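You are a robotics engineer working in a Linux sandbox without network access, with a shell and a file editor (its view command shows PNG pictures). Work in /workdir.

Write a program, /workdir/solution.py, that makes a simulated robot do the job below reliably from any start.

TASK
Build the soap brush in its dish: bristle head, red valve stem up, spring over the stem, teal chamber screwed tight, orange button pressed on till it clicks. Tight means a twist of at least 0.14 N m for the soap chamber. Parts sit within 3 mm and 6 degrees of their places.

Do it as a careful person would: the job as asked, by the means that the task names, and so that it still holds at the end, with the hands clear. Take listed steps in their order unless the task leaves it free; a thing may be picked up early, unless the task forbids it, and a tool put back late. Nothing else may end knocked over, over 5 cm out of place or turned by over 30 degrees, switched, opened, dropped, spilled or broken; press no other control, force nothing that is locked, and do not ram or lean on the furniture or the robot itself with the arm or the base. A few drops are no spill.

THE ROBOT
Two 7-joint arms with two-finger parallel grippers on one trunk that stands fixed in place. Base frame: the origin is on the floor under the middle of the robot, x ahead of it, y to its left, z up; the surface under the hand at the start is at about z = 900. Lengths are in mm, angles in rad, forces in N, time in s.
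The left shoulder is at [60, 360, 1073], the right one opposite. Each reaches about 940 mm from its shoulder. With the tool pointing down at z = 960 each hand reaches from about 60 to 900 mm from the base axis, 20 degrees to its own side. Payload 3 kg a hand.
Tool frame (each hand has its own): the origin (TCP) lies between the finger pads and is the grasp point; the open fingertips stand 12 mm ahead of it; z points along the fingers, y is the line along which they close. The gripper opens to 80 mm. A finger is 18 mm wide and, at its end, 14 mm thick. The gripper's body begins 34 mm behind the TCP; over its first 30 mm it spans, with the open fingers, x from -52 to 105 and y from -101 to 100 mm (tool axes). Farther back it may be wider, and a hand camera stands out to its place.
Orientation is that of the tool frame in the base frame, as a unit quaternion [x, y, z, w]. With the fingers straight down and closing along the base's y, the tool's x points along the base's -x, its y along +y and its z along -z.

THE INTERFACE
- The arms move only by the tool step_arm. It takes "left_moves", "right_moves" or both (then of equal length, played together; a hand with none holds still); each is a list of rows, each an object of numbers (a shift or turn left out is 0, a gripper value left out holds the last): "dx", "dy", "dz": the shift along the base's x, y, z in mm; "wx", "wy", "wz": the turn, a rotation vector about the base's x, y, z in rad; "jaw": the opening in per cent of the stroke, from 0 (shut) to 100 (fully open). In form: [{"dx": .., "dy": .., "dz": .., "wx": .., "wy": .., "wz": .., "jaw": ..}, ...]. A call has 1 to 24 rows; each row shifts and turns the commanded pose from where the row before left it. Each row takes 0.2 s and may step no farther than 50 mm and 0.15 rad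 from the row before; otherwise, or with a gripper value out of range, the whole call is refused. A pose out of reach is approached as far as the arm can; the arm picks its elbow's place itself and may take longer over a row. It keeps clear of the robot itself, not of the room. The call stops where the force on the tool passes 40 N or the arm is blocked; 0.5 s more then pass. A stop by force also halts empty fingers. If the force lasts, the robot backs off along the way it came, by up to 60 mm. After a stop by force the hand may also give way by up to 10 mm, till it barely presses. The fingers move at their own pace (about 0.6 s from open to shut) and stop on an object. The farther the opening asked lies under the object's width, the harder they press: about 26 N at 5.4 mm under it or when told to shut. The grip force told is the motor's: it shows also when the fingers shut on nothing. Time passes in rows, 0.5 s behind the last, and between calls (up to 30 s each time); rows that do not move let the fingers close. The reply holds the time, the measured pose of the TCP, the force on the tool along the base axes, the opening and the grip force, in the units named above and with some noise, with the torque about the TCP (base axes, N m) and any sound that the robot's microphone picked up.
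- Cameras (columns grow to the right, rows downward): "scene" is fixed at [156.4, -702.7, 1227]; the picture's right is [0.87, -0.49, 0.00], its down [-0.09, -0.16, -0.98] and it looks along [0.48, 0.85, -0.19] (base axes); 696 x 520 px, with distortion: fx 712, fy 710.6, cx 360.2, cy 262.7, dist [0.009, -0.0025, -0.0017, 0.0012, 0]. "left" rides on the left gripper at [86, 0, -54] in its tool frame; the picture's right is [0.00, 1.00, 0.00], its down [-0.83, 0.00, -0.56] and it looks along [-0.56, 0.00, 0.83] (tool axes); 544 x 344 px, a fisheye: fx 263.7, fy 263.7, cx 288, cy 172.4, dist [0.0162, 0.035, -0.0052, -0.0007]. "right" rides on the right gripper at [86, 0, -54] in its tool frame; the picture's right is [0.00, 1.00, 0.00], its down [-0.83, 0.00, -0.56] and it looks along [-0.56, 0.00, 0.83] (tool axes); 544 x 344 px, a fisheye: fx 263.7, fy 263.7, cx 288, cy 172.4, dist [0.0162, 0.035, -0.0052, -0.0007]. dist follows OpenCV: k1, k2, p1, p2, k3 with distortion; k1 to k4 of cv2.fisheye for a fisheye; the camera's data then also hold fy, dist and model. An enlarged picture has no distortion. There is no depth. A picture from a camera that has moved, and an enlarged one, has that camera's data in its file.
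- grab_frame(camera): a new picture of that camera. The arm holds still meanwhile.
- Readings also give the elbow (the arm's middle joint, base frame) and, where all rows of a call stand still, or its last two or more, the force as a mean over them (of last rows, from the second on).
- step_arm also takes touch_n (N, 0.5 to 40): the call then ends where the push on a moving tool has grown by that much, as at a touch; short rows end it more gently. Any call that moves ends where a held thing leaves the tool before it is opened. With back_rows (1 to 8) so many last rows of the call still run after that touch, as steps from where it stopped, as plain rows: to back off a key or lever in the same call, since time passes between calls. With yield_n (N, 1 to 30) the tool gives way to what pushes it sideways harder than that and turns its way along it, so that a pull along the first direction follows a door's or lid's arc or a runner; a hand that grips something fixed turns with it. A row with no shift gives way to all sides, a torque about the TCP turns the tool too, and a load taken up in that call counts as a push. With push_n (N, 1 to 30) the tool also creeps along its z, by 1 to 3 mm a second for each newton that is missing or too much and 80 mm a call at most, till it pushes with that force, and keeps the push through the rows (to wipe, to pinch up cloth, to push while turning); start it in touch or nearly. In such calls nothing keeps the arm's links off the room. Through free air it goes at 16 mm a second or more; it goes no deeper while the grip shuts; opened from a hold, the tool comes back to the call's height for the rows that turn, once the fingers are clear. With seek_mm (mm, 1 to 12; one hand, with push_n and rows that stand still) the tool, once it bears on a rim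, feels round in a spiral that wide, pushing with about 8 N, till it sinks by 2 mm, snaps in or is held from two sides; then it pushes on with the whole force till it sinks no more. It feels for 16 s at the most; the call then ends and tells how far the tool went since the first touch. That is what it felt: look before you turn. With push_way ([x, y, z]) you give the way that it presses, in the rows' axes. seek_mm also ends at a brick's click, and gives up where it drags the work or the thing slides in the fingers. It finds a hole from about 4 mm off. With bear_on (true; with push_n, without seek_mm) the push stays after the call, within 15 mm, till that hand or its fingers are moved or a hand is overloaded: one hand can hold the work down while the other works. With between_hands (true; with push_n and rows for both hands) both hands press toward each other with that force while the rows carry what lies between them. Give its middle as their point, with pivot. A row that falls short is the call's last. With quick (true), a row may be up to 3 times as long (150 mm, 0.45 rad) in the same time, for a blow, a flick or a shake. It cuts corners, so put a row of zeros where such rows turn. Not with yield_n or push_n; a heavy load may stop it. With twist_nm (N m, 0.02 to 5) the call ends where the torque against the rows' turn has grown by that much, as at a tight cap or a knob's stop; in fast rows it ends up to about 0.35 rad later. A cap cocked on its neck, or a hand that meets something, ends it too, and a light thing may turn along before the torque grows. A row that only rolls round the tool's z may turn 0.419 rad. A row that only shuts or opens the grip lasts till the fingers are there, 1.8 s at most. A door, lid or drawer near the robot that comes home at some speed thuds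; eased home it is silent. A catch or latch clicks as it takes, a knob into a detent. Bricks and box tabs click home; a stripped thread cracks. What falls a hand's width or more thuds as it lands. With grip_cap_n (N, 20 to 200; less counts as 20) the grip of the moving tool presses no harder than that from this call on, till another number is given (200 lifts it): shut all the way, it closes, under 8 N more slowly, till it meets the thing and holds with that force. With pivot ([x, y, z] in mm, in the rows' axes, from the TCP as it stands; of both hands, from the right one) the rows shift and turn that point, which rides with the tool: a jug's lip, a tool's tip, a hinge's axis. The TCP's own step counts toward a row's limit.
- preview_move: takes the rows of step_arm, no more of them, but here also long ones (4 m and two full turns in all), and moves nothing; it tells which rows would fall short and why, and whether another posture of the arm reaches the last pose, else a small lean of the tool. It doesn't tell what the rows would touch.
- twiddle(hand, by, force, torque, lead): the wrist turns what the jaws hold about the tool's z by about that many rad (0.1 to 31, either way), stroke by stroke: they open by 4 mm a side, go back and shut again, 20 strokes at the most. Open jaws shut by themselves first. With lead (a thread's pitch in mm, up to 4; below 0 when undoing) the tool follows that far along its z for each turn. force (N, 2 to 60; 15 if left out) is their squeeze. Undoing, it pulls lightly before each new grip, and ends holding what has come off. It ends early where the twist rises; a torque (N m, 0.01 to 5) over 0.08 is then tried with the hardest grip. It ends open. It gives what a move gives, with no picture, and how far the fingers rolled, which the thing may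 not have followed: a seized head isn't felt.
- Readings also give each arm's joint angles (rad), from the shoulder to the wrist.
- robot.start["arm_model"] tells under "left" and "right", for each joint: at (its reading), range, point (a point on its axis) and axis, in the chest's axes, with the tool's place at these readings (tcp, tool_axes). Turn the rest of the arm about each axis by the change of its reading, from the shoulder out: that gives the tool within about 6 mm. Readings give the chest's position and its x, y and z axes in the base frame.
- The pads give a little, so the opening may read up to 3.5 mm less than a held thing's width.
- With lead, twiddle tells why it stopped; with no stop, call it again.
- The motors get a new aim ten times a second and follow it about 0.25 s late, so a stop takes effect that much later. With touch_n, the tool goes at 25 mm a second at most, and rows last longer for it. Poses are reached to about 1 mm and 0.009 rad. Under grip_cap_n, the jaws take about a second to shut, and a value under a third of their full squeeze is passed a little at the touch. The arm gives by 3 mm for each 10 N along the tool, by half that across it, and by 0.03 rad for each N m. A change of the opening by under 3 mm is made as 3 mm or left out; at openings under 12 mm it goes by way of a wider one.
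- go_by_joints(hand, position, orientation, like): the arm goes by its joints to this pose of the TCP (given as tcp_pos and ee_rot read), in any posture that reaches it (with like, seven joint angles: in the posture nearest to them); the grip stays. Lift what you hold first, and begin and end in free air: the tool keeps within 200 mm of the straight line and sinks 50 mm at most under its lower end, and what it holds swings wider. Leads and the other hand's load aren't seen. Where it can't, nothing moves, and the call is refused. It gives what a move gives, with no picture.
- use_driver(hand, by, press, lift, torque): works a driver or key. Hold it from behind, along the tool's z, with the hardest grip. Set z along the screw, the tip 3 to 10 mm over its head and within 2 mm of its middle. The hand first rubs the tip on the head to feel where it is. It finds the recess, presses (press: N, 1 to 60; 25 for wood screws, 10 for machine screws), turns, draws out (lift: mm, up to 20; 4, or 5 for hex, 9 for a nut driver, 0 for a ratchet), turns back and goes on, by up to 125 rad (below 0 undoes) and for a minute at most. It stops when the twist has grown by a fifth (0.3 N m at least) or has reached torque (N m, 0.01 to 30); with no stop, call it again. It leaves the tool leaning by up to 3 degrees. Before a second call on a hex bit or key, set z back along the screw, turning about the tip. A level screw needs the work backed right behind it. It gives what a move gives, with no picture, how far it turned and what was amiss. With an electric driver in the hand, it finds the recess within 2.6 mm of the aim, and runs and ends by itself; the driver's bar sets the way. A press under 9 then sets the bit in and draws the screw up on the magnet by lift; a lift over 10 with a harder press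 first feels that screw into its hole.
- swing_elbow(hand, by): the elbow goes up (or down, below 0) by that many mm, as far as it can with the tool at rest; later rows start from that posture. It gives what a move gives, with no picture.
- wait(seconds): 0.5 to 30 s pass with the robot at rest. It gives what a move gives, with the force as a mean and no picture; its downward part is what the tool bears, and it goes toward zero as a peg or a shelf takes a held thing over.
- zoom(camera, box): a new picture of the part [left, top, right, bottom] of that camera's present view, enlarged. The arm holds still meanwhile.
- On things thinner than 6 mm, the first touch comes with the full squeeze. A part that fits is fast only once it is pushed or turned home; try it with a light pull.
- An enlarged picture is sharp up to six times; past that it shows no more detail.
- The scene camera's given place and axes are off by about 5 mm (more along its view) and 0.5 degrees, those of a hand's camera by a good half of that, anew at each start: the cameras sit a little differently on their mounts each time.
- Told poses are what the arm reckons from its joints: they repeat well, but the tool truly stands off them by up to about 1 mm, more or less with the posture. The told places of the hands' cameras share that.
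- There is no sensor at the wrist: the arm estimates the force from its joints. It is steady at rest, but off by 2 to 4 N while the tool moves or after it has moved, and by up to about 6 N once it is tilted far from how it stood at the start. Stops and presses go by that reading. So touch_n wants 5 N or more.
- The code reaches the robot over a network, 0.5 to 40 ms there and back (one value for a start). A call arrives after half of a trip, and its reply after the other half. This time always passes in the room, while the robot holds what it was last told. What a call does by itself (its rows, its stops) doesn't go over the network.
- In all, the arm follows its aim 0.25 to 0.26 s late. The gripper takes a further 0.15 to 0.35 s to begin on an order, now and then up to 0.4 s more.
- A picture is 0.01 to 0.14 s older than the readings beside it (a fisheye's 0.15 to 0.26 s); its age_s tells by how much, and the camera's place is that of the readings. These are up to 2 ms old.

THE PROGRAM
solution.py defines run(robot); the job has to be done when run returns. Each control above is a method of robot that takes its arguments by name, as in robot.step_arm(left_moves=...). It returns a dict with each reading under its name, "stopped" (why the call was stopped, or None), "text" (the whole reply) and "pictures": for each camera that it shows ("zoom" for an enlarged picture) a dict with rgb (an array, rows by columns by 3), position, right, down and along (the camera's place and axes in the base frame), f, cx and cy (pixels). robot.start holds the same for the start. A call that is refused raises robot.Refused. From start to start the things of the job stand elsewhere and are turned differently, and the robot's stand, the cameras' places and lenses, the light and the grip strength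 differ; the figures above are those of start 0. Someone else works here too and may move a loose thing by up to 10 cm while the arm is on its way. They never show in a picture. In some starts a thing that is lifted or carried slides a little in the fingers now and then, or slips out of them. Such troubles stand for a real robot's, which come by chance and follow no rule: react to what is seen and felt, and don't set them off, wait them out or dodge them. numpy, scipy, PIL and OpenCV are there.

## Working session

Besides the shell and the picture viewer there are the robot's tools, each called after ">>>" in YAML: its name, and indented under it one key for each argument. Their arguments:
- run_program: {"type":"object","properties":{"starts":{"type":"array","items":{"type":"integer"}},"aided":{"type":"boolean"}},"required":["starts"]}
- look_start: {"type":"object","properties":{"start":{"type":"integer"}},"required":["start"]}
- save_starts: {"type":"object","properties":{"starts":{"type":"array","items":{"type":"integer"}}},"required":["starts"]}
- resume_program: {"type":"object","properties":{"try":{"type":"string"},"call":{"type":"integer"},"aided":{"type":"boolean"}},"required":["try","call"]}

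Start 0 reads:
clock: 0.0
left_tcp_pos: [518.8, 153.0, 1152.9]
left_ee_rot: [0.0, 1.0, 0.0, 0.0]
left_ft_force: [0.0, 0.0, 0.0]
left_wrist_torque: [0.0, 0.0, 0.0]
left_opening: 79.9
left_grip_force: 0.0
left_joint angles: [0.312, -0.182, 0.105, 2.061, 0.019, 1.26, 0.408]
left_elbow: [80.2, 345.0, 1399.2]
right_tcp_pos: [544.4, -272.2, 1177.0]
right_ee_rot: [0.0, 1.0, 0.0, -0.001]
right_ft_force: [0.0, 0.0, 0.0]
right_wrist_torque: [0.0, 0.0, 0.0]
right_opening: 79.9
right_grip_force: 0.0
right_joint angles: [0.091, -0.218, 0.08, 2.04, 0.017, 1.321, 0.164]
right_elbow: [71.1, -351.9, 1399.1]
chest position: [0.2, 0.1, 1073.1]
chest axes: [[1.0, 0.0, 0.0], [0.0, 1.0, 0.0], [0.0, 0.0, 1.0]]
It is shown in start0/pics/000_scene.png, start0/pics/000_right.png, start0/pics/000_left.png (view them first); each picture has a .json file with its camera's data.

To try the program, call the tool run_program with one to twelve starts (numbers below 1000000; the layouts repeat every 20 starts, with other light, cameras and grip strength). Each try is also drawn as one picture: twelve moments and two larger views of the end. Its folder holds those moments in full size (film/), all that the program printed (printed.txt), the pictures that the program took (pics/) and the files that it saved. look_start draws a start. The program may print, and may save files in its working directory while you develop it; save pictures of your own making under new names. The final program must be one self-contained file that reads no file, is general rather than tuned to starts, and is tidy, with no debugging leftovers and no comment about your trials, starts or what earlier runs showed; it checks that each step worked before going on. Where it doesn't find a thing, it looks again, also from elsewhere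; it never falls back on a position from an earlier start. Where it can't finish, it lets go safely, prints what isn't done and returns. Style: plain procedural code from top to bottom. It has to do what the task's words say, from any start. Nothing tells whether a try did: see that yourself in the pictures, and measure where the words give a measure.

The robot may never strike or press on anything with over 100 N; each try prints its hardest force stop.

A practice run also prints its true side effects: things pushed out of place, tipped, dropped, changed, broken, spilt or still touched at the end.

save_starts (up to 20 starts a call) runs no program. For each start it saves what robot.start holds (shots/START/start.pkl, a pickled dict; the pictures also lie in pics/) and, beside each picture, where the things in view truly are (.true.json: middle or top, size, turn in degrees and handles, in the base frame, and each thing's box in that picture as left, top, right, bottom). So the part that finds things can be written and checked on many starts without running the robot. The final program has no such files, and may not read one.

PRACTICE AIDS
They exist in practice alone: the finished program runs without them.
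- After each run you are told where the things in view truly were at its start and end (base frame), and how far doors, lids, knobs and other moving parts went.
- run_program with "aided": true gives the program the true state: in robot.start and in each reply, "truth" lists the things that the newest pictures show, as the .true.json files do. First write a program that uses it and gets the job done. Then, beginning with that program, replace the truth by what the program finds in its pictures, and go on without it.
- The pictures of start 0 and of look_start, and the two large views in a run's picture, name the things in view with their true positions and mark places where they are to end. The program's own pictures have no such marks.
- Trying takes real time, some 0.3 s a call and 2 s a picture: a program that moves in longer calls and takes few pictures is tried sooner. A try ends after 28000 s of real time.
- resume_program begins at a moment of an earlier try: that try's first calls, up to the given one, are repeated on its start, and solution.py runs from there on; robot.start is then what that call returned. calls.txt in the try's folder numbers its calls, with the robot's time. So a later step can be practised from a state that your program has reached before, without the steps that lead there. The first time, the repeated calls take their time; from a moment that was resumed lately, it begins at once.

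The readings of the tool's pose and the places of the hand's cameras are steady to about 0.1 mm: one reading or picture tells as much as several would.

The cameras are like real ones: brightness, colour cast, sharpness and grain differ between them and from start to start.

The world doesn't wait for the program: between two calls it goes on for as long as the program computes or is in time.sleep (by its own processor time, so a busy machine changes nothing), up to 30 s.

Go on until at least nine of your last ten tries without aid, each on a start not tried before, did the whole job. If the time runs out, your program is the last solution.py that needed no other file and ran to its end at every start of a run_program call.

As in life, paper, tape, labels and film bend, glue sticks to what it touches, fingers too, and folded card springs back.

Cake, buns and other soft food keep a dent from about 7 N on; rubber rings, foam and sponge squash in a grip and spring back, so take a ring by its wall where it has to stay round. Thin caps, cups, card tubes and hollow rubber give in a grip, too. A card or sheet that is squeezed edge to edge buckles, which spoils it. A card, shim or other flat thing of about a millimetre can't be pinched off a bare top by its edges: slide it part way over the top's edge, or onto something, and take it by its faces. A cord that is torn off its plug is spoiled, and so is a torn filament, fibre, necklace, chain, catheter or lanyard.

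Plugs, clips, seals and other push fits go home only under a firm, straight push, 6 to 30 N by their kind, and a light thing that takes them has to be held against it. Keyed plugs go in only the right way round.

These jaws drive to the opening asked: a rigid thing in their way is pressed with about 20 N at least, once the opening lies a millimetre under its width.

```bash
cd /workdir; ls -laR . | head -50; cat start0/pics/*.json; nproc; python3 -c "import cv2, scipy, numpy; print(cv2.__version__, scipy.__version__, numpy.__version__)"
```

```text
.:
total 16
drwxr-xr-x  4 agent agent 4096 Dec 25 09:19 .
drwxr-xr-x 22 root  root  4096 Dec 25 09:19 ..
drwxr-xr-x  2 agent agent 4096 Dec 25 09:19 pics
drwxr-xr-x  3 agent agent 4096 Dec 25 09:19 start0

./pics:
total 8
drwxr-xr-x 2 agent agent 4096 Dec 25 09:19 .
drwxr-xr-x 4 agent agent 4096 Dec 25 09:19 ..

./start0:
total 12
drwxr-xr-x 3 agent agent 4096 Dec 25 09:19 .
drwxr-xr-x 4 agent agent 4096 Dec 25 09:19 ..
drwxr-xr-x 2 agent agent 4096 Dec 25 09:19 pics

./start0/pics:
total 868
drwxr-xr-x 2 agent agent   4096 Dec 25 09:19 .
drwxr-xr-x 3 agent agent   4096 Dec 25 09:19 ..
-rw-r--r-- 1 agent agent    270 Jan  1  1970 000_left.json
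-rw-r--r-- 1 agent agent 236199 Jan  1  1970 000_left.png
-rw-r--r-- 1 agent agent    268 Jan  1  1970 000_right.json
-rw-r--r-- 1 agent agent 242948 Jan  1  1970 000_right.png
-rw-r--r-- 1 agent agent    275 Jan  1  1970 000_scene.json
-rw-r--r-- 1 agent agent 381580 Jan  1  1970 000_scene.png
{"position": [432.1, 153.3, 1206.9], "right": [-0.0001, 1.0, 0.0005], "down": [0.8266, -0.0002, 0.5629], "along": [0.5629, 0.0004, -0.8266], "f": 263.7, "cx": 288.0, "cy": 172.4, "fy": 263.7, "dist": [0.0162, 0.035, -0.0052, -0.0007], "model": "fisheye", "age_s": 0.228}{"position": [457.5, -271.5, 1231.5], "right": [0.0001, 1.0, 0.0003], "down": [0.8272, -0.0002, 0.562], "along": [0.562, 0.0002, -0.8272], "f": 263.7, "cx": 288.0, "cy": 172.4, "fy": 263.7, "dist": [0.0162, 0.035, -0.0052, -0.0007], "model": "fisheye", "age_s": 0.231}{"position": [156.4, -702.7, 1227.0], "right": [0.8704, -0.4923, 0.0], "down": [-0.0926, -0.1637, -0.9822], "along": [0.4835, 0.8549, -0.1881], "f": 712.0, "cx": 360.2, "cy": 262.7, "fy": 710.6, "dist": [0.009, -0.0025, -0.0017, 0.0012, 0], "model": "radial", "age_s": 0.057}2
4.12.0 1.16.1 2.3.5
```

View /workdir/start0/pics/000_scene.png

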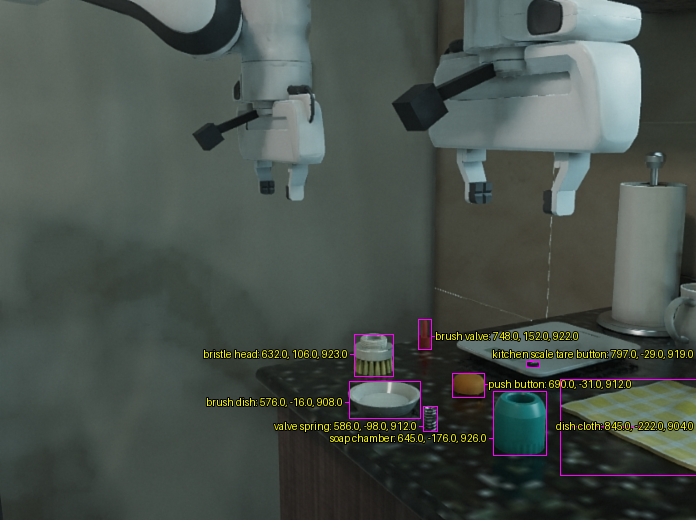

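View /workdir/start0/pics/000_right.png

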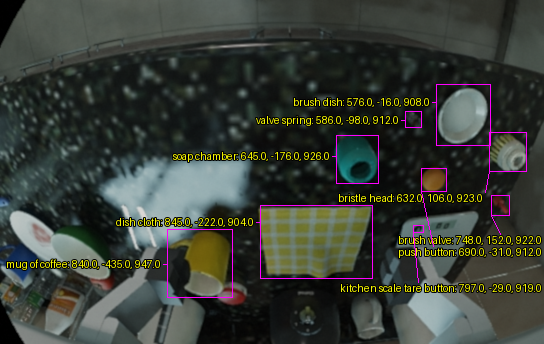

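View /workdir/start0/pics/000_left.png

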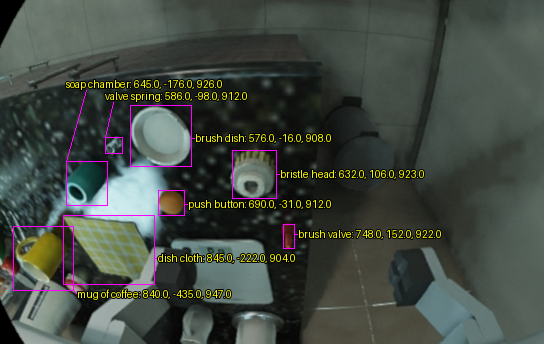

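>>> save_starts:
  starts: [0,1,2,3,4,5,6,7,8,9,10,11,12,13,14,15,16,17,18,19]

```text
shots/0: start.pkl, pics/000_scene.true.json, pics/000_right.true.json, pics/000_left.true.json
shots/1: start.pkl, pics/000_scene.true.json, pics/000_right.true.json, pics/000_left.true.json
shots/2: start.pkl, pics/000_scene.true.json, pics/000_right.true.json, pics/000_left.true.json
shots/3: start.pkl, pics/000_scene.true.json, pics/000_right.true.json, pics/000_left.true.json
shots/4: start.pkl, pics/000_scene.true.json, pics/000_right.true.json, pics/000_left.true.json
shots/5: start.pkl, pics/000_scene.true.json, pics/000_right.true.json, pics/000_left.true.json
shots/6: start.pkl, pics/000_scene.true.json, pics/000_right.true.json, pics/000_left.true.json
shots/7: start.pkl, pics/000_scene.true.json, pics/000_right.true.json, pics/000_left.true.json
shots/8: start.pkl, pics/000_scene.true.json, pics/000_right.true.json, pics/000_left.true.json
shots/9: start.pkl, pics/000_scene.true.json, pics/000_right.true.json, pics/000_left.true.json
shots/10: start.pkl, pics/000_scene.true.json, pics/000_right.true.json, pics/000_left.true.json
shots/11: start.pkl, pics/000_scene.true.json, pics/000_right.true.json, pics/000_left.true.json
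shots/12: start.pkl, pics/000_scene.true.json, pics/000_right.true.json, pics/000_left.true.json
shots/13: start.pkl, pics/000_scene.true.json, pics/000_right.true.json, pics/000_left.true.json
shots/14: start.pkl, pics/000_scene.true.json, pics/000_right.true.json, pics/000_left.true.json
shots/15: start.pkl, pics/000_scene.true.json, pics/000_right.true.json, pics/000_left.true.json
shots/16: start.pkl, pics/000_scene.true.json, pics/000_right.true.json, pics/000_left.true.json
shots/17: start.pkl, pics/000_scene.true.json, pics/000_right.true.json, pics/000_left.true.json
shots/18: start.pkl, pics/000_scene.true.json, pics/000_right.true.json, pics/000_left.true.json
shots/19: start.pkl, pics/000_scene.true.json, pics/000_right.true.json, pics/000_left.true.json
```

```bash
cd /workdir; ls -R shots/0; cat shots/0/pics/000_scene.true.json; echo; python3 -c "
import pickle
d=pickle.load(open('shots/0/start.pkl','rb'))
for k,v in d.items():
    if k=='pictures':
        for c,p in v.items(): print(c,{a:(b if a!='rgb' else b.shape) for a,b in p.items()})
    else: print(k,repr(v))
"
```

```text
shots/0:
pics
start.pkl

shots/0/pics:
000_left.json
000_left.png
000_left.true.json
000_right.json
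000_right.png
000_right.true.json
000_scene.json
000_scene.png
000_scene.true.json
{"time_s": 0.0, "things": [{"name": "brush dish", "centre": [576.0, -16.0, 908.0], "size": [86.0, 86.0, 16.0], "yaw": -64.0, "tilt": 0, "foot_top_z": [900.0, 916.0], "box": [349, 381, 420, 418]}, {"name": "bristle head", "centre": [632.0, 106.0, 923.0], "size": [56.0, 56.0, 46.0], "yaw": 133.0, "tilt": 0, "foot_top_z": [900.0, 946.0], "box": [354, 334, 393, 376]}, {"name": "brush valve", "centre": [748.0, 152.0, 922.0], "size": [18.0, 18.0, 44.0], "yaw": 114.0, "tilt": 0, "foot_top_z": [900.0, 944.0], "box": [418, 319, 431, 349]}, {"name": "valve spring", "centre": [586.0, -98.0, 912.0], "size": [15.0, 15.0, 24.0], "yaw": -167.0, "tilt": 0, "foot_top_z": [900.0, 924.0], "box": [423, 406, 437, 431]}, {"name": "soap chamber", "centre": [645.0, -176.0, 926.0], "size": [52.0, 52.0, 52.0], "yaw": -9.0, "tilt": 0, "foot_top_z": [900.0, 952.0], "box": [493, 391, 546, 455]}, {"name": "push button", "centre": [690.0, -31.0, 912.0], "size": [40.0, 40.0, 24.0], "yaw": 59.0, "tilt": 0, "foot_top_z": [900.0, 923.0], "box": [452, 373, 484, 397]}, {"name": "kitchen scale tare button", "centre": [797.0, -29.0, 919.0], "handles": [[797.0, -29.0, 921.0]], "moves": "slides", "axis": [0.0, 0.0, -1.0], "now": -0.0, "shut_open": [0.0, 2.0], "box": [526, 361, 539, 367]}, {"name": "dish cloth", "centre": [845.0, -222.0, 904.0], "corners": [[939.0, -314.0, 903.0], [937.0, -130.0, 903.0], [750.0, -128.0, 903.0], [751.0, -317.0, 904.0]], "top_z": 916.0, "own_corners": [[750.0, -128.0, 903.0], [751.0, -317.0, 904.0], [939.0, -314.0, 903.0], [937.0, -130.0, 903.0]], "lies_open": 1.0, "box": [560, 379, 724, 475]}, {"name": "mug of coffee", "centre": [840.0, -435.0, 947.0], "size": [116.0, 78.0, 95.0], "yaw": -120.0, "tilt":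 0, "foot_top_z": [900.0, 995.0], "handles": [[813.0, -481.0, 955.0]]}]}
stopped None
text 'clock: 0.0\nleft_tcp_pos: [518.8, 153.0, 1152.9]\nleft_ee_rot: [0.0, 1.0, 0.0, 0.0]\nleft_ft_force: [0.0, 0.0, 0.0]\nleft_wrist_torque: [0.0, 0.0, 0.0]\nleft_opening: 79.9\nleft_grip_force: 0.0\nleft_joint angles: [0.312, -0.182, 0.105, 2.061, 0.019, 1.26, 0.408]\nleft_elbow: [80.2, 345.0, 1399.2]\nright_tcp_pos: [544.4, -272.2, 1177.0]\nright_ee_rot: [0.0, 1.0, 0.0, -0.001]\nright_ft_force: [0.0, 0.0, 0.0]\nright_wrist_torque: [0.0, 0.0, 0.0]\nright_opening: 79.9\nright_grip_force: 0.0\nright_joint angles: [0.091, -0.218, 0.08, 2.04, 0.017, 1.321, 0.164]\nright_elbow: [71.1, -351.9, 1399.1]\nchest position: [0.2, 0.1, 1073.1]\nchest axes: [[1.0, 0.0, 0.0], [0.0, 1.0, 0.0], [0.0, 0.0, 1.0]]'
clock 0.0
left_tcp_pos [518.8, 153.0, 1152.9]
left_ee_rot [0.0, 1.0, 0.0, 0.0]
left_ft_force [0.0, 0.0, 0.0]
left_wrist_torque [0.0, 0.0, 0.0]
left_opening 79.9
left_grip_force 0.0
left_joint angles [0.312, -0.182, 0.105, 2.061, 0.019, 1.26, 0.408]
left_elbow [80.2, 345.0, 1399.2]
right_tcp_pos [544.4, -272.2, 1177.0]
right_ee_rot [0.0, 1.0, 0.0, -0.001]
right_ft_force [0.0, 0.0, 0.0]
right_wrist_torque [0.0, 0.0, 0.0]
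right_opening 79.9
right_grip_force 0.0
right_joint angles [0.091, -0.218, 0.08, 2.04, 0.017, 1.321, 0.164]
right_elbow [71.1, -351.9, 1399.1]
chest position [0.2, 0.1, 1073.1]
chest axes [[1.0, 0.0, 0.0], [0.0, 1.0, 0.0], [0.0, 0.0, 1.0]]
scene {'position': array([ 156.4, -702.7, 1227. ]), 'right': array([ 0.8704, -0.4923,  0.    ]), 'down': array([-0.0926, -0.1637, -0.9822]), 'along': array([ 0.4835,  0.8549, -0.1881]), 'f': 712.0, 'cx': 360.2, 'cy': 262.7, 'fy': 710.6, 'dist': array([ 0.009 , -0.0025, -0.0017,  0.0012,  0.    ]), 'model': 'radial', 'age_s': 0.057, 'rgb': (520, 696, 3)}
right {'position': array([ 457.5, -271.5, 1231.5]), 'right': array([1.e-04, 1.e+00, 3.e-04]), 'down': array([ 8.272e-01, -2.000e-04,  5.620e-01]), 'along': array([ 5.620e-01,  2.000e-04, -8.272e-01]), 'f': 263.7, 'cx': 288.0, 'cy': 172.4, 'fy': 263.7, 'dist': array([ 0.0162,  0.035 , -0.0052, -0.0007]), 'model': 'fisheye', 'age_s': 0.231, 'rgb': (344, 544, 3)}
left {'position': array([ 432.1,  153.3, 1206.9]), 'right': array([-1.e-04,  1.e+00,  5.e-04]), 'down': array([ 8.266e-01, -2.000e-04,  5.629e-01]), 'along': array([ 5.629e-01,  4.000e-04, -8.266e-01]), 'f': 263.7, 'cx': 288.0, 'cy': 172.4, 'fy': 263.7, 'dist': array([ 0.0162,  0.035 , -0.0052, -0.0007]), 'model': 'fisheye', 'age_s': 0.228, 'rgb': (344, 544, 3)}
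arm_model {'left': {'at': [0.31206, -0.18169, 0.10402, 2.06193, 0.01972, 1.26083, 0.40806], 'range': [[-2.86234, 2.86234], [-1.72788, 1.72788], [-2.86234, 2.86234], [0.10472, 3.03687], [-2.86234, 2.86234], [-0.57596, 3.12414], [-3.64774, 2.07694]], 'point': [[60.0, 360.0, 0.0], [60.0, 360.0, 0.0], [5.7, 377.5, 310.8], [79.8, 344.6, 325.6], [437.9, 187.9, 286.9], [437.9, 187.9, 286.9], [518.6, 153.0, 179.9]], 'axis': [[0.0, 0.0, -1.0], [0.307, 0.9517, 0.0], [0.172, -0.0555, -0.9835], [0.4025, 0.9152, 0.0188], [-0.8739, 0.3781, 0.3054], [0.3971, 0.9178, -0.0001], [0.0003, -0.0001, 1.0]], 'slides': [False, False, False, False, False, False, False], 'tcp': [518.6, 153.0, 79.9], 'tool_axes': [[-1.0, 0.0002, 0.0003], [0.0002, 1.0, 0.0001], [-0.0003, 0.0001, -1.0]]}, 'right': {'at': [0.09093, -0.21904, 0.07994, 2.03959, 0.01815, 1.32174, 0.16476], 'range': [[-2.86234, 2.86234], [-1.72788, 1.72788], [-2.86234, 2.86234], [0.10472, 3.03687], [-2.86234, 2.86234], [-0.57596, 3.12414], [-3.64774, 2.07694]], 'point': [[60.0, -360.0, 0.0], [60.0, -360.0, 0.0], [-8.4, -366.2, 308.5], [71.0, -352.4, 326.3], [457.9, -286.6, 311.0], [457.9, -286.6, 311.0], [544.5, -272.2, 203.9]], 'axis': [[0.0, 0.0, 1.0], [-0.0909, 0.9959, 0.0], [-0.2163, -0.0197, 0.9761], [-0.1682, 0.9856, -0.0174], [0.9557, 0.1588, -0.2479], [-0.1638, 0.9865, 0.0002], [-0.0015, -0.0001, -1.0]], 'slides': [False, False, False, False, False, False, False], 'tcp': [544.4, -272.2, 103.9], 'tool_axes': [[-1.0, 0.0002, 0.0015], [0.0002, 1.0, -0.0001], [-0.0015, -0.0001, -1.0]]}}
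```

```bash
cd /workdir; python3 -c "
import pickle,json,glob
for s in range(20):
    d=pickle.load(open(f'shots/{s}/start.pkl','rb'))
    T={}
    for c in ['scene','left','right']:
        for t in json.load(open(f'shots/{s}/pics/000_{c}.true.json'))['things']:
            T[t['name']]=t
    print('==',s,d['left_tcp_pos'],d['right_tcp_pos'],d['left_ee_rot'],d['right_ee_rot'],d['pictures']['scene']['position'], d['chest position'])
    for n,t in T.items():
        print('   ',n,t.get('centre'),t.get('size'),t.get('yaw'),t.get('tilt'),t.get('foot_top_z'))
"
python3 -c "
from PIL import Image
for c,(w,h) in {'scene':(696,520),'left':(544,344),'right':(544,344)}.items():
  for k in range(2):
    W=Image.new('RGB',(w*3,h*4))
    for i in range(10):
        W.paste(Image.open(f'/workdir/shots/{k*10+i}/pics/000_{c}.png'),((i%3)*w,(i//3)*h))
    W.save(f'/tmp/{c}{k}.png')
"
```

```text
== 0 [518.8, 153.0, 1152.9] [544.4, -272.2, 1177.0] [0.0, 1.0, 0.0, 0.0] [0.0, 1.0, 0.0, -0.001] [ 156.4 -702.7 1227. ] [0.2, 0.1, 1073.1]
    brush dish [576.0, -16.0, 908.0] [86.0, 86.0, 16.0] -64.0 0 [900.0, 916.0]
    bristle head [632.0, 106.0, 923.0] [56.0, 56.0, 46.0] 133.0 0 [900.0, 946.0]
    brush valve [748.0, 152.0, 922.0] [18.0, 18.0, 44.0] 114.0 0 [900.0, 944.0]
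    valve spring [586.0, -98.0, 912.0] [15.0, 15.0, 24.0] -167.0 0 [900.0, 924.0]
    soap chamber [645.0, -176.0, 926.0] [52.0, 52.0, 52.0] -9.0 0 [900.0, 952.0]
    push button [690.0, -31.0, 912.0] [40.0, 40.0, 24.0] 59.0 0 [900.0, 923.0]
    kitchen scale tare button [797.0, -29.0, 919.0] None None None None
    dish cloth [845.0, -222.0, 904.0] None None None None
    mug of coffee [840.0, -435.0, 947.0] [116.0, 78.0, 95.0] -120.0 0 [900.0, 995.0]
== 1 [443.3, 196.3, 1174.2] [554.2, -238.9, 1165.6] [0.001, 1.0, 0.001, 0.0] [0.0, 1.0, 0.0, 0.001] [  92.4  553.6 1361.2] [-0.1, 0.0, 1072.9]
    brush dish [434.0, 64.0, 908.0] [86.0, 86.0, 16.0] 136.0 0 [900.0, 916.0]
    bristle head [352.0, 139.0, 923.0] [56.0, 56.0, 46.0] -10.0 0 [900.0, 946.0]
    brush valve [528.0, 94.0, 922.0] [18.0, 18.0, 44.0] -121.0 0 [900.0, 944.0]
    valve spring [609.0, 5.0, 912.0] [15.0, 15.0, 24.0] -18.0 0 [900.0, 924.0]
    soap chamber [539.0, -137.0, 926.0] [52.0, 52.0, 52.0] -112.0 0 [900.0, 952.0]
    push button [510.0, -23.0, 912.0] [40.0, 40.0, 24.0] 55.0 0 [900.0, 923.0]
    kitchen scale tare button [584.0, 118.0, 919.0] None None None None
    kitchen scale [601.0, 219.0, 909.0] [170.0, 220.0, 18.0] -42.0 0 [900.0, 918.0]
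    kitchen roll [750.0, 424.0, 1024.0] [99.0, 99.0, 225.0] -45.0 0 [912.0, 1137.0]
    dish cloth [755.0, 16.0, 904.0] None None None None
    mug of coffee [902.0, -138.0, 947.0] [116.0, 78.0, 95.0] -75.0 0 [900.0, 995.0]
    milk jug [799.0, 269.0, 950.0] [115.0, 75.0, 100.0] -135.0 0 [900.0, 1000.0]
== 2 [514.3, 267.0, 1161.8] [600.3, -147.8, 1219.9] [0.0, 1.0, 0.0, -0.001] [0.001, 1.0, 0.001, 0.001] [1136.5 -435.9 1278.7] [0.0, -0.0, 1072.9]
    brush dish [692.0, 137.0, 908.0] [86.0, 86.0, 16.0] -71.0 0 [900.0, 916.0]
    bristle head [704.0, 0.0, 923.0] [56.0, 56.0, 46.0] -30.0 0 [900.0, 946.0]
    brush valve [597.0, 73.0, 922.0] [18.0, 18.0, 44.0] -56.0 0 [900.0, 944.0]
    valve spring [631.0, 19.0, 912.0] [15.0, 15.0, 24.0] -157.0 0 [900.0, 924.0]
    soap chamber [683.0, -107.0, 926.0] [52.0, 52.0, 52.0] -115.0 0 [900.0, 952.0]
    push button [808.0, -56.0, 912.0] [40.0, 40.0, 24.0] -1.0 0 [900.0, 923.0]
== 3 [581.1, 238.9, 1240.9] [570.0, -158.5, 1137.0] [0.0, 1.0, -0.001, 0.001] [0.0, 1.0, 0.0, 0.0] [ 310.8 -654.7 1267.8] [0.2, 0.2, 1073.1]
    brush dish [448.0, 20.0, 908.0] [86.0, 86.0, 16.0] -54.0 0 [900.0, 916.0]
    bristle head [614.0, -90.0, 923.0] [56.0, 56.0, 46.0] -88.0 0 [900.0, 946.0]
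    brush valve [493.0, 190.0, 922.0] [18.0, 18.0, 44.0] -67.0 0 [900.0, 944.0]
    valve spring [575.0, -18.0, 912.0] [15.0, 15.0, 24.0] 74.0 0 [900.0, 924.0]
    soap chamber [514.0, -62.0, 926.0] [52.0, 52.0, 52.0] 52.0 0 [900.0, 952.0]
    push button [542.0, 126.0, 912.0] [40.0, 40.0, 24.0] 45.0 0 [900.0, 923.0]
    knob [785.0, 460.0, 1175.0] [31.0, 33.0, 25.0] -45.0 0 [1162.0, 1187.0]
    kitchen scale [636.0, 255.0, 909.0] [170.0, 220.0, 18.0] -42.0 0 [900.0, 918.0]
    kitchen scale tare button [620.0, 154.0, 919.0] None None None None
    kitchen roll [785.0, 460.0, 1024.0] [99.0, 99.0, 225.0] -45.0 0 [912.0, 1137.0]
    blender lid [962.0, 212.0, 1262.0] [148.0, 144.0, 39.0] -45.0 0 [1243.0, 1282.0]
    dish cloth [790.0, 51.0, 904.0] None None None None
    milk jug [834.0, 304.0, 950.0] [115.0, 75.0, 100.0] -135.0 0 [900.0, 1000.0]
    blender jug [979.0, 194.0, 1153.0] [190.0, 136.0, 205.0] -45.0 0 [1050.0, 1255.0]
    blender speed dial [896.0, 147.0, 985.0] None None None None
    mug of coffee [937.0, -103.0, 947.0] [116.0, 78.0, 95.0] -75.0 0 [900.0, 995.0]
== 4 [630.7, 195.5, 1177.5] [501.2, -199.8, 1166.4] [-0.001, 1.0, 0.0, 0.0] [0.0, 1.0, 0.0, 0.0] [1084.2 -412.7 1386.4] [-0.0, -0.2, 1073.0]
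    brush dish [593.0, -14.0, 908.0] [86.0, 86.0, 16.0] -180.0 0 [900.0, 916.0]
    bristle head [622.0, 183.0, 923.0] [56.0, 56.0, 46.0] 93.0 0 [900.0, 946.0]
    brush valve [558.0, 101.0, 922.0] [18.0, 18.0, 44.0] -37.0 0 [900.0, 944.0]
    valve spring [741.0, 46.0, 912.0] [15.0, 15.0, 24.0] -91.0 0 [900.0, 924.0]
    soap chamber [739.0, -112.0, 926.0] [52.0, 52.0, 52.0] 14.0 0 [900.0, 952.0]
    push button [627.0, 89.0, 912.0] [40.0, 40.0, 24.0] -140.0 0 [900.0, 923.0]
    kitchen scale tare button [847.0, 20.0, 919.0] None None None None
    kitchen scale [930.0, 80.0, 909.0] [170.0, 220.0, 18.0] -87.0 0 [900.0, 918.0]
== 5 [457.4, 160.1, 1237.3] [473.0, -213.0, 1240.0] [-0.001, 1.0, 0.0, 0.0] [0.0, 1.0, 0.0, -0.001] [   1.6 -589.1 1334.1] [-0.1, -0.1, 1072.8]
    brush dish [392.0, 21.0, 908.0] [86.0, 86.0, 16.0] -114.0 0 [900.0, 916.0]
    bristle head [615.0, -84.0, 923.0] [56.0, 56.0, 46.0] 119.0 0 [900.0, 946.0]
    brush valve [540.0, 4.0, 922.0] [18.0, 18.0, 44.0] 78.0 0 [900.0, 944.0]
    valve spring [488.0, 84.0, 912.0] [15.0, 15.0, 24.0] 30.0 0 [900.0, 924.0]
    soap chamber [501.0, -68.0, 926.0] [52.0, 52.0, 52.0] 152.0 0 [900.0, 952.0]
    push button [541.0, -134.0, 912.0] [40.0, 40.0, 24.0] 50.0 0 [900.0, 923.0]
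    kitchen scale tare button [584.0, 119.0, 919.0] None None None None
    kitchen scale [601.0, 219.0, 909.0] [170.0, 220.0, 18.0] -42.0 0 [900.0, 918.0]
    knob [749.0, 425.0, 1175.0] [31.0, 33.0, 25.0] -45.0 0 [1162.0, 1187.0]
    kitchen roll [749.0, 425.0, 1024.0] [99.0, 99.0, 225.0] -45.0 0 [912.0, 1137.0]
== 6 [456.8, 241.6, 1178.2] [552.9, -220.3, 1185.8] [0.0, 1.0, 0.0, 0.0] [-0.001, 1.0, 0.0, 0.0] [ 108.5 -581.5 1303.9] [0.0, 0.0, 1073.0]
    brush dish [497.0, 75.0, 908.0] [86.0, 86.0, 16.0] -36.0 0 [900.0, 916.0]
    bristle head [534.0, 189.0, 923.0] [56.0, 56.0, 46.0] -133.0 0 [900.0, 946.0]
    brush valve [528.0, -39.0, 922.0] [18.0, 18.0, 44.0] -73.0 0 [900.0, 944.0]
    valve spring [441.0, 19.0, 912.0] [15.0, 15.0, 24.0] -42.0 0 [900.0, 924.0]
    soap chamber [585.0, -81.0, 926.0] [52.0, 52.0, 52.0] 72.0 0 [900.0, 952.0]
    push button [701.0, 4.0, 912.0] [40.0, 40.0, 24.0] 42.0 0 [900.0, 923.0]
    kitchen scale tare button [655.0, 189.0, 919.0] None None None None
    kitchen scale [672.0, 290.0, 909.0] [170.0, 220.0, 18.0] -42.0 0 [900.0, 918.0]
    knob [820.0, 495.0, 1175.0] [31.0, 33.0, 25.0] -45.0 0 [1162.0, 1187.0]
== 7 [445.0, 193.9, 1151.4] [491.5, -268.9, 1196.9] [-0.001, 1.0, 0.0, 0.0] [-0.001, 1.0, 0.0, 0.0] [1035.6 -367.  1201.2] [-0.1, 0.1, 1073.0]
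    brush dish [416.0, -70.0, 908.0] [86.0, 86.0, 16.0] 63.0 0 [900.0, 916.0]
    bristle head [365.0, 55.0, 923.0] [56.0, 56.0, 46.0] -175.0 0 [900.0, 946.0]
    brush valve [376.0, 163.0, 922.0] [18.0, 18.0, 44.0] -7.0 0 [900.0, 944.0]
    valve spring [607.0, -131.0, 912.0] [15.0, 15.0, 24.0] 65.0 0 [900.0, 924.0]
    soap chamber [558.0, -81.0, 926.0] [52.0, 52.0, 52.0] 155.0 0 [900.0, 952.0]
    push button [508.0, -8.0, 912.0] [40.0, 40.0, 24.0] -30.0 0 [900.0, 923.0]
    kitchen scale tare button [584.0, 119.0, 919.0] None None None None
    kitchen scale [601.0, 219.0, 909.0] [170.0, 220.0, 18.0] -42.0 0 [900.0, 918.0]
    kitchen roll [749.0, 425.0, 1024.0] [99.0, 99.0, 225.0] -45.0 0 [912.0, 1137.0]
    milk jug [799.0, 269.0, 950.0] [115.0, 75.0, 100.0] -135.0 0 [900.0, 1000.0]
    dish cloth [755.0, 16.0, 904.0] None None None None
    kitchen roll stand [749.0, 425.0, 1037.0] [148.0, 148.0, 275.0] -45.0 0 [900.0, 1175.0]
== 8 [560.2, 199.3, 1175.0] [538.3, -253.1, 1225.4] [0.0, 1.0, 0.0, -0.001] [0.0, 1.0, 0.0, 0.0] [  71.7  544.1 1361.2] [-0.1, -0.1, 1072.9]
    brush dish [581.0, -94.0, 908.0] [86.0, 86.0, 16.0] 41.0 0 [900.0, 916.0]
    bristle head [461.0, 164.0, 923.0] [56.0, 56.0, 46.0] 65.0 0 [900.0, 946.0]
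    brush valve [458.0, 14.0, 922.0] [18.0, 18.0, 44.0] -26.0 0 [900.0, 944.0]
    valve spring [629.0, 142.0, 912.0] [15.0, 15.0, 24.0] -50.0 0 [900.0, 924.0]
    soap chamber [641.0, 4.0, 926.0] [52.0, 52.0, 52.0] -97.0 0 [900.0, 952.0]
    push button [516.0, 56.0, 912.0] [40.0, 40.0, 24.0] -147.0 0 [900.0, 923.0]
    kitchen scale tare button [655.0, 189.0, 919.0] None None None None
    kitchen scale [672.0, 290.0, 909.0] [170.0, 220.0, 18.0] -42.0 0 [900.0, 918.0]
    dish cloth [825.0, 87.0, 904.0] None None None None
    blender speed dial [931.0, 182.0, 985.0] None None None None
    milk jug [870.0, 340.0, 950.0] [115.0, 75.0, 100.0] -135.0 0 [900.0, 1000.0]
    kitchen roll [820.0, 495.0, 1024.0] [99.0, 99.0, 225.0] -45.0 0 [912.0, 1137.0]
    blender jug [1015.0, 230.0, 1153.0] [190.0, 136.0, 205.0] -45.0 0 [1050.0, 1255.0]
== 9 [567.8, 240.5, 1194.9] [517.1, -211.5, 1151.8] [0.0, 1.0, 0.0, 0.0] [0.0, 1.0, 0.0, 0.0] [ 173.9  575.5 1301.8] [-0.1, -0.0, 1073.1]
    brush dish [598.0, 73.0, 908.0] [86.0, 86.0, 16.0] -81.0 0 [900.0, 916.0]
    bristle head [593.0, 185.0, 923.0] [56.0, 56.0, 46.0] 57.0 0 [900.0, 946.0]
    brush valve [712.0, -33.0, 922.0] [18.0, 18.0, 44.0] -178.0 0 [900.0, 944.0]
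    valve spring [526.0, -5.0, 912.0] [15.0, 15.0, 24.0] -4.0 0 [900.0, 924.0]
    soap chamber [585.0, -74.0, 926.0] [52.0, 52.0, 52.0] -42.0 0 [900.0, 952.0]
    push button [708.0, 60.0, 912.0] [40.0, 40.0, 24.0] 174.0 0 [900.0, 923.0]
    kitchen scale tare button [797.0, 70.0, 919.0] None None None None
    mug of coffee [840.0, -335.0, 947.0] [116.0, 78.0, 95.0] -120.0 0 [900.0, 995.0]
    dish cloth [845.0, -123.0, 904.0] None None None None
    kitchen scale [880.0, 130.0, 909.0] [170.0, 220.0, 18.0] -87.0 0 [900.0, 918.0]
== 10 [461.2, 294.3, 1161.4] [504.3, -144.7, 1149.8] [0.0, 1.0, 0.0, 0.0] [0.0, 1.0, 0.0, 0.0] [ 187.5 -681.9 1286.3] [-0.1, 0.1, 1073.1]
    brush dish [407.0, 12.0, 908.0] [86.0, 86.0, 16.0] -151.0 0 [900.0, 916.0]
    bristle head [365.0, 135.0, 923.0] [56.0, 56.0, 46.0] -60.0 0 [900.0, 946.0]
    brush valve [320.0, 73.0, 922.0] [18.0, 18.0, 44.0] 177.0 0 [900.0, 944.0]
    valve spring [588.0, 68.0, 912.0] [15.0, 15.0, 24.0] -135.0 0 [900.0, 924.0]
    soap chamber [479.0, 155.0, 926.0] [52.0, 52.0, 52.0] -126.0 0 [900.0, 952.0]
    push button [641.0, 15.0, 912.0] [40.0, 40.0, 24.0] 99.0 0 [900.0, 923.0]
    kitchen scale [601.0, 290.0, 909.0] [170.0, 220.0, 18.0] -42.0 0 [900.0, 918.0]
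    kitchen scale tare button [584.0, 189.0, 919.0] None None None None
    knob [750.0, 495.0, 1175.0] [31.0, 33.0, 25.0] -45.0 0 [1162.0, 1187.0]
    kitchen roll [750.0, 495.0, 1024.0] [99.0, 99.0, 225.0] -45.0 0 [912.0, 1137.0]
    milk jug [799.0, 339.0, 950.0] [115.0, 75.0, 100.0] -135.0 0 [900.0, 1000.0]
    dish cloth [755.0, 86.0, 904.0] None None None None
    kitchen roll stand [750.0, 495.0, 1037.0] [148.0, 148.0, 275.0] -45.0 0 [900.0, 1175.0]
== 11 [572.3, 167.4, 1191.4] [479.4, -309.6, 1245.0] [0.0, 1.0, -0.001, 0.001] [0.0, 1.0, 0.0, 0.0] [ 126.2  696.1 1205.6] [-0.1, 0.1, 1073.0]
    brush dish [418.0, 19.0, 908.0] [86.0, 86.0, 16.0] 50.0 0 [900.0, 916.0]
    bristle head [303.0, 54.0, 923.0] [56.0, 56.0, 46.0] 92.0 0 [900.0, 946.0]
    brush valve [526.0, -166.0, 922.0] [18.0, 18.0, 44.0] 89.0 0 [900.0, 944.0]
    valve spring [586.0, -80.0, 912.0] [15.0, 15.0, 24.0] -124.0 0 [900.0, 924.0]
    soap chamber [485.0, -61.0, 926.0] [52.0, 52.0, 52.0] -129.0 0 [900.0, 952.0]
    push button [545.0, 37.0, 912.0] [40.0, 40.0, 24.0] -155.0 0 [900.0, 923.0]
    kitchen scale tare button [584.0, 118.0, 919.0] None None None None
    kitchen scale [601.0, 219.0, 909.0] [170.0, 220.0, 18.0] -42.0 0 [900.0, 918.0]
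    knob [750.0, 424.0, 1175.0] [31.0, 33.0, 25.0] -45.0 0 [1162.0, 1187.0]
    kitchen roll [750.0, 424.0, 1024.0] [99.0, 99.0, 225.0] -45.0 0 [912.0, 1137.0]
    milk jug [799.0, 269.0, 950.0] [115.0, 75.0, 100.0] -135.0 0 [900.0, 1000.0]
    blender speed dial [861.0, 111.0, 985.0] None None None None
    blender jug [944.0, 159.0, 1153.0] [190.0, 136.0, 205.0] -45.0 0 [1050.0, 1255.0]
    dish cloth [755.0, 16.0, 904.0] None None None None
    kitchen roll stand [750.0, 424.0, 1037.0] [148.0, 148.0, 275.0] -45.0 0 [900.0, 1175.0]
    blender [926.0, 177.0, 975.0] [170.0, 170.0, 150.0] -45.0 0 [900.0, 1050.0]
== 12 [442.3, 198.6, 1224.3] [573.4, -345.4, 1201.7] [0.0, 1.0, 0.0, 0.0] [0.0, 1.0, 0.0, 0.0] [ 135.9 -743.3 1244.3] [-0.1, -0.2, 1073.1]
    brush dish [455.0, -39.0, 908.0] [86.0, 86.0, 16.0] 122.0 0 [900.0, 916.0]
    bristle head [448.0, 156.0, 923.0] [56.0, 56.0, 46.0] 49.0 0 [900.0, 946.0]
    brush valve [407.0, 34.0, 922.0] [18.0, 18.0, 44.0] 62.0 0 [900.0, 944.0]
    valve spring [551.0, -104.0, 912.0] [15.0, 15.0, 24.0] 18.0 0 [900.0, 924.0]
    soap chamber [633.0, -65.0, 926.0] [52.0, 52.0, 52.0] -156.0 0 [900.0, 952.0]
    push button [564.0, 4.0, 912.0] [40.0, 40.0, 24.0] 167.0 0 [900.0, 923.0]
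    kitchen scale tare button [620.0, 154.0, 919.0] None None None None
    kitchen scale [636.0, 255.0, 909.0] [170.0, 220.0, 18.0] -42.0 0 [900.0, 918.0]
    knob [785.0, 460.0, 1175.0] [31.0, 33.0, 25.0] -45.0 0 [1162.0, 1187.0]
== 13 [421.9, 239.4, 1227.0] [477.1, -87.8, 1199.9] [0.0, 1.0, 0.0, 0.0] [0.0, 1.0, 0.0, 0.0] [ 745.5 -554.6 1289.2] [-0.1, 0.0, 1073.0]
    brush dish [441.0, 141.0, 908.0] [86.0, 86.0, 16.0] 154.0 0 [900.0, 916.0]
    bristle head [361.0, 218.0, 923.0] [56.0, 56.0, 46.0] -177.0 0 [900.0, 946.0]
    brush valve [535.0, 79.0, 922.0] [18.0, 18.0, 44.0] -63.0 0 [900.0, 944.0]
    valve spring [413.0, -28.0, 912.0] [15.0, 15.0, 24.0] -49.0 0 [900.0, 924.0]
    soap chamber [571.0, -46.0, 926.0] [52.0, 52.0, 52.0] -169.0 0 [900.0, 952.0]
    push button [461.0, -59.0, 912.0] [40.0, 40.0, 24.0] 20.0 0 [900.0, 923.0]
    kitchen scale tare button [584.0, 189.0, 919.0] None None None None
    kitchen scale [601.0, 290.0, 909.0] [170.0, 220.0, 18.0] -42.0 0 [900.0, 918.0]
    knob [750.0, 495.0, 1175.0] [31.0, 33.0, 25.0] -45.0 0 [1162.0, 1187.0]
    dish cloth [755.0, 86.0, 904.0] None None None None
== 14 [465.6, 135.5, 1174.4] [487.2, -296.2, 1155.1] [0.0, 1.0, 0.001, -0.001] [0.0, 1.0, 0.001, 0.0] [  29.   543.8 1252.2] [-0.0, 0.2, 1073.1]
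    brush dish [560.0, -165.0, 908.0] [86.0, 86.0, 16.0] -47.0 0 [900.0, 916.0]
    bristle head [413.0, 92.0, 923.0] [56.0, 56.0, 46.0] -18.0 0 [900.0, 946.0]
    brush valve [462.0, 33.0, 922.0] [18.0, 18.0, 44.0] 74.0 0 [900.0, 944.0]
    valve spring [529.0, -35.0, 912.0] [15.0, 15.0, 24.0] 128.0 0 [900.0, 924.0]
    soap chamber [625.0, -44.0, 926.0] [52.0, 52.0, 52.0] -22.0 0 [900.0, 952.0]
    push button [476.0, -71.0, 912.0] [40.0, 40.0, 24.0] 75.0 0 [900.0, 923.0]
    kitchen scale tare button [584.0, 118.0, 919.0] None None None None
    kitchen scale [601.0, 219.0, 909.0] [170.0, 220.0, 18.0] -42.0 0 [900.0, 918.0]
    dish cloth [755.0, 16.0, 904.0] None None None None
    kitchen roll [750.0, 424.0, 1024.0] [99.0, 99.0, 225.0] -45.0 0 [912.0, 1137.0]
    milk jug [799.0, 269.0, 950.0] [115.0, 75.0, 100.0] -135.0 0 [900.0, 1000.0]
    blender speed dial [861.0, 111.0, 985.0] None None None None
== 15 [423.1, 350.0, 1244.3] [609.3, -164.1, 1209.2] [0.0, 1.0, 0.0, 0.0] [0.0, 1.0, 0.0, 0.0] [ 184.3 -686.2 1406.1] [0.1, -0.1, 1072.8]
    brush dish [424.0, 89.0, 908.0] [86.0, 86.0, 16.0] -41.0 0 [900.0, 916.0]
    bristle head [381.0, 214.0, 923.0] [56.0, 56.0, 46.0] 37.0 0 [900.0, 946.0]
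    brush valve [290.0, 109.0, 922.0] [18.0, 18.0, 44.0] -68.0 0 [900.0, 944.0]
    valve spring [380.0, -16.0, 912.0] [15.0, 15.0, 24.0] -7.0 0 [900.0, 924.0]
    soap chamber [546.0, 43.0, 926.0] [52.0, 52.0, 52.0] -107.0 0 [900.0, 952.0]
    push button [457.0, -9.0, 912.0] [40.0, 40.0, 24.0] 63.0 0 [900.0, 923.0]
    knob [750.0, 495.0, 1175.0] [31.0, 33.0, 25.0] -45.0 0 [1162.0, 1187.0]
    kitchen scale [601.0, 290.0, 909.0] [170.0, 220.0, 18.0] -42.0 0 [900.0, 918.0]
    kitchen scale tare button [584.0, 189.0, 919.0] None None None None
    mug of coffee [902.0, -67.0, 947.0] [116.0, 78.0, 95.0] -75.0 0 [900.0, 995.0]
    kitchen roll [750.0, 495.0, 1024.0] [99.0, 99.0, 225.0] -45.0 0 [912.0, 1137.0]
    dish cloth [755.0, 86.0, 904.0] None None None None
== 16 [479.3, 268.7, 1222.7] [576.2, -199.9, 1193.9] [0.0, 1.0, 0.0, 0.0] [-0.001, 1.0, 0.0, 0.0] [1070.7 -354.1 1367.5] [0.1, 0.0, 1073.1]
    brush dish [409.0, 26.0, 908.0] [86.0, 86.0, 16.0] -45.0 0 [900.0, 916.0]
    bristle head [471.0, -148.0, 923.0] [56.0, 56.0, 46.0] -158.0 0 [900.0, 946.0]
    brush valve [450.0, 83.0, 922.0] [18.0, 18.0, 44.0] -120.0 0 [900.0, 944.0]
    valve spring [550.0, -72.0, 912.0] [15.0, 15.0, 24.0] 83.0 0 [900.0, 924.0]
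    soap chamber [577.0, -10.0, 926.0] [52.0, 52.0, 52.0] 70.0 0 [900.0, 952.0]
    push button [468.0, -39.0, 912.0] [40.0, 40.0, 24.0] -80.0 0 [900.0, 923.0]
    knob [749.0, 425.0, 1175.0] [31.0, 33.0, 25.0] -45.0 0 [1162.0, 1187.0]
    kitchen scale [601.0, 219.0, 909.0] [170.0, 220.0, 18.0] -42.0 0 [900.0, 918.0]
    kitchen scale tare button [584.0, 119.0, 919.0] None None None None
    kitchen roll [749.0, 425.0, 1024.0] [99.0, 99.0, 225.0] -45.0 0 [912.0, 1137.0]
    dish cloth [755.0, 16.0, 904.0] None None None None
    mug of coffee [902.0, -138.0, 947.0] [116.0, 78.0, 95.0] -75.0 0 [900.0, 995.0]
    milk jug [799.0, 269.0, 950.0] [115.0, 75.0, 100.0] -135.0 0 [900.0, 1000.0]
    kitchen roll stand [749.0, 425.0, 1037.0] [148.0, 148.0, 275.0] -45.0 0 [900.0, 1175.0]
== 17 [496.9, 178.8, 1150.5] [482.0, -228.7, 1142.4] [0.0, 1.0, 0.0, 0.0] [-0.001, 1.0, 0.0, 0.001] [ 288.7 -713.9 1251. ] [0.1, 0.1, 1073.1]
    brush dish [436.0, 16.0, 908.0] [86.0, 86.0, 16.0] -51.0 0 [900.0, 916.0]
    bristle head [384.0, 112.0, 923.0] [56.0, 56.0, 46.0] -40.0 0 [900.0, 946.0]
    brush valve [347.0, 64.0, 922.0] [18.0, 18.0, 44.0] -91.0 0 [900.0, 944.0]
    valve spring [608.0, -97.0, 912.0] [15.0, 15.0, 24.0] 150.0 0 [900.0, 924.0]
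    soap chamber [547.0, -23.0, 926.0] [52.0, 52.0, 52.0] -84.0 0 [900.0, 952.0]
    push button [517.0, 122.0, 912.0] [40.0, 40.0, 24.0] -163.0 0 [900.0, 923.0]
    kitchen scale tare button [620.0, 154.0, 919.0] None None None None
    kitchen scale [636.0, 255.0, 909.0] [170.0, 220.0, 18.0] -42.0 0 [900.0, 918.0]
    dish cloth [790.0, 51.0, 904.0] None None None None
    kitchen roll [785.0, 460.0, 1024.0] [99.0, 99.0, 225.0] -45.0 0 [912.0, 1137.0]
    milk jug [834.0, 304.0, 950.0] [115.0, 75.0, 100.0] -135.0 0 [900.0, 1000.0]
    blender speed dial [896.0, 147.0, 985.0] None None None None
== 18 [556.8, 210.3, 1139.3] [608.0, -173.1, 1192.0] [0.001, 1.0, 0.0, 0.0] [0.0, 1.0, 0.0, 0.0] [ 834.4 -651.9 1246.3] [-0.1, -0.2, 1072.9]
    brush dish [694.0, 104.0, 908.0] [86.0, 86.0, 16.0] -109.0 0 [900.0, 916.0]
    bristle head [795.0, 221.0, 923.0] [56.0, 56.0, 46.0] 129.0 0 [900.0, 946.0]
    brush valve [608.0, -2.0, 922.0] [18.0, 18.0, 44.0] 123.0 0 [900.0, 944.0]
    valve spring [817.0, -25.0, 912.0] [15.0, 15.0, 24.0] 108.0 0 [900.0, 924.0]
    soap chamber [765.0, -101.0, 926.0] [52.0, 52.0, 52.0] 58.0 0 [900.0, 952.0]
    push button [671.0, -2.0, 912.0] [40.0, 40.0, 24.0] 86.0 0 [900.0, 923.0]
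    kitchen scale tare button [897.0, 70.0, 919.0] None None None None
    dish cloth [945.0, -123.0, 904.0] None None None None
    mug of coffee [940.0, -335.0, 947.0] [116.0, 78.0, 95.0] -120.0 0 [900.0, 995.0]
== 19 [470.8, 212.7, 1155.7] [566.7, -209.4, 1200.6] [0.0, 1.0, 0.0, 0.0] [0.0, 1.0, 0.0, 0.0] [ 152.7 -993.6 1401.6] [-0.1, 0.0, 1072.9]
    brush dish [471.0, 9.0, 908.0] [86.0, 86.0, 16.0] 141.0 0 [900.0, 916.0]
    bristle head [331.0, 78.0, 923.0] [56.0, 56.0, 46.0] -165.0 0 [900.0, 946.0]
    brush valve [387.0, 161.0, 922.0] [18.0, 18.0, 44.0] 83.0 0 [900.0, 944.0]
    valve spring [573.0, 70.0, 912.0] [15.0, 15.0, 24.0] 120.0 0 [900.0, 924.0]
    soap chamber [596.0, -16.0, 926.0] [52.0, 52.0, 52.0] -9.0 0 [900.0, 952.0]
    push button [525.0, -82.0, 912.0] [40.0, 40.0, 24.0] -110.0 0 [900.0, 923.0]
    kitchen scale tare button [584.0, 189.0, 919.0] None None None None
    kitchen scale [601.0, 290.0, 909.0] [170.0, 220.0, 18.0] -42.0 0 [900.0, 918.0]
    knob [750.0, 495.0, 1175.0] [31.0, 33.0, 25.0] -45.0 0 [1162.0, 1187.0]
    dish cloth [755.0, 86.0, 904.0] None None None None
    kitchen roll [750.0, 495.0, 1024.0] [99.0, 99.0, 225.0] -45.0 0 [912.0, 1137.0]
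    milk jug [799.0, 339.0, 950.0] [115.0, 75.0, 100.0] -135.0 0 [900.0, 1000.0]
    blender speed dial [861.0, 182.0, 985.0] None None None None
    mug of coffee [902.0, -67.0, 947.0] [116.0, 78.0, 95.0] -75.0 0 [900.0, 995.0]
```

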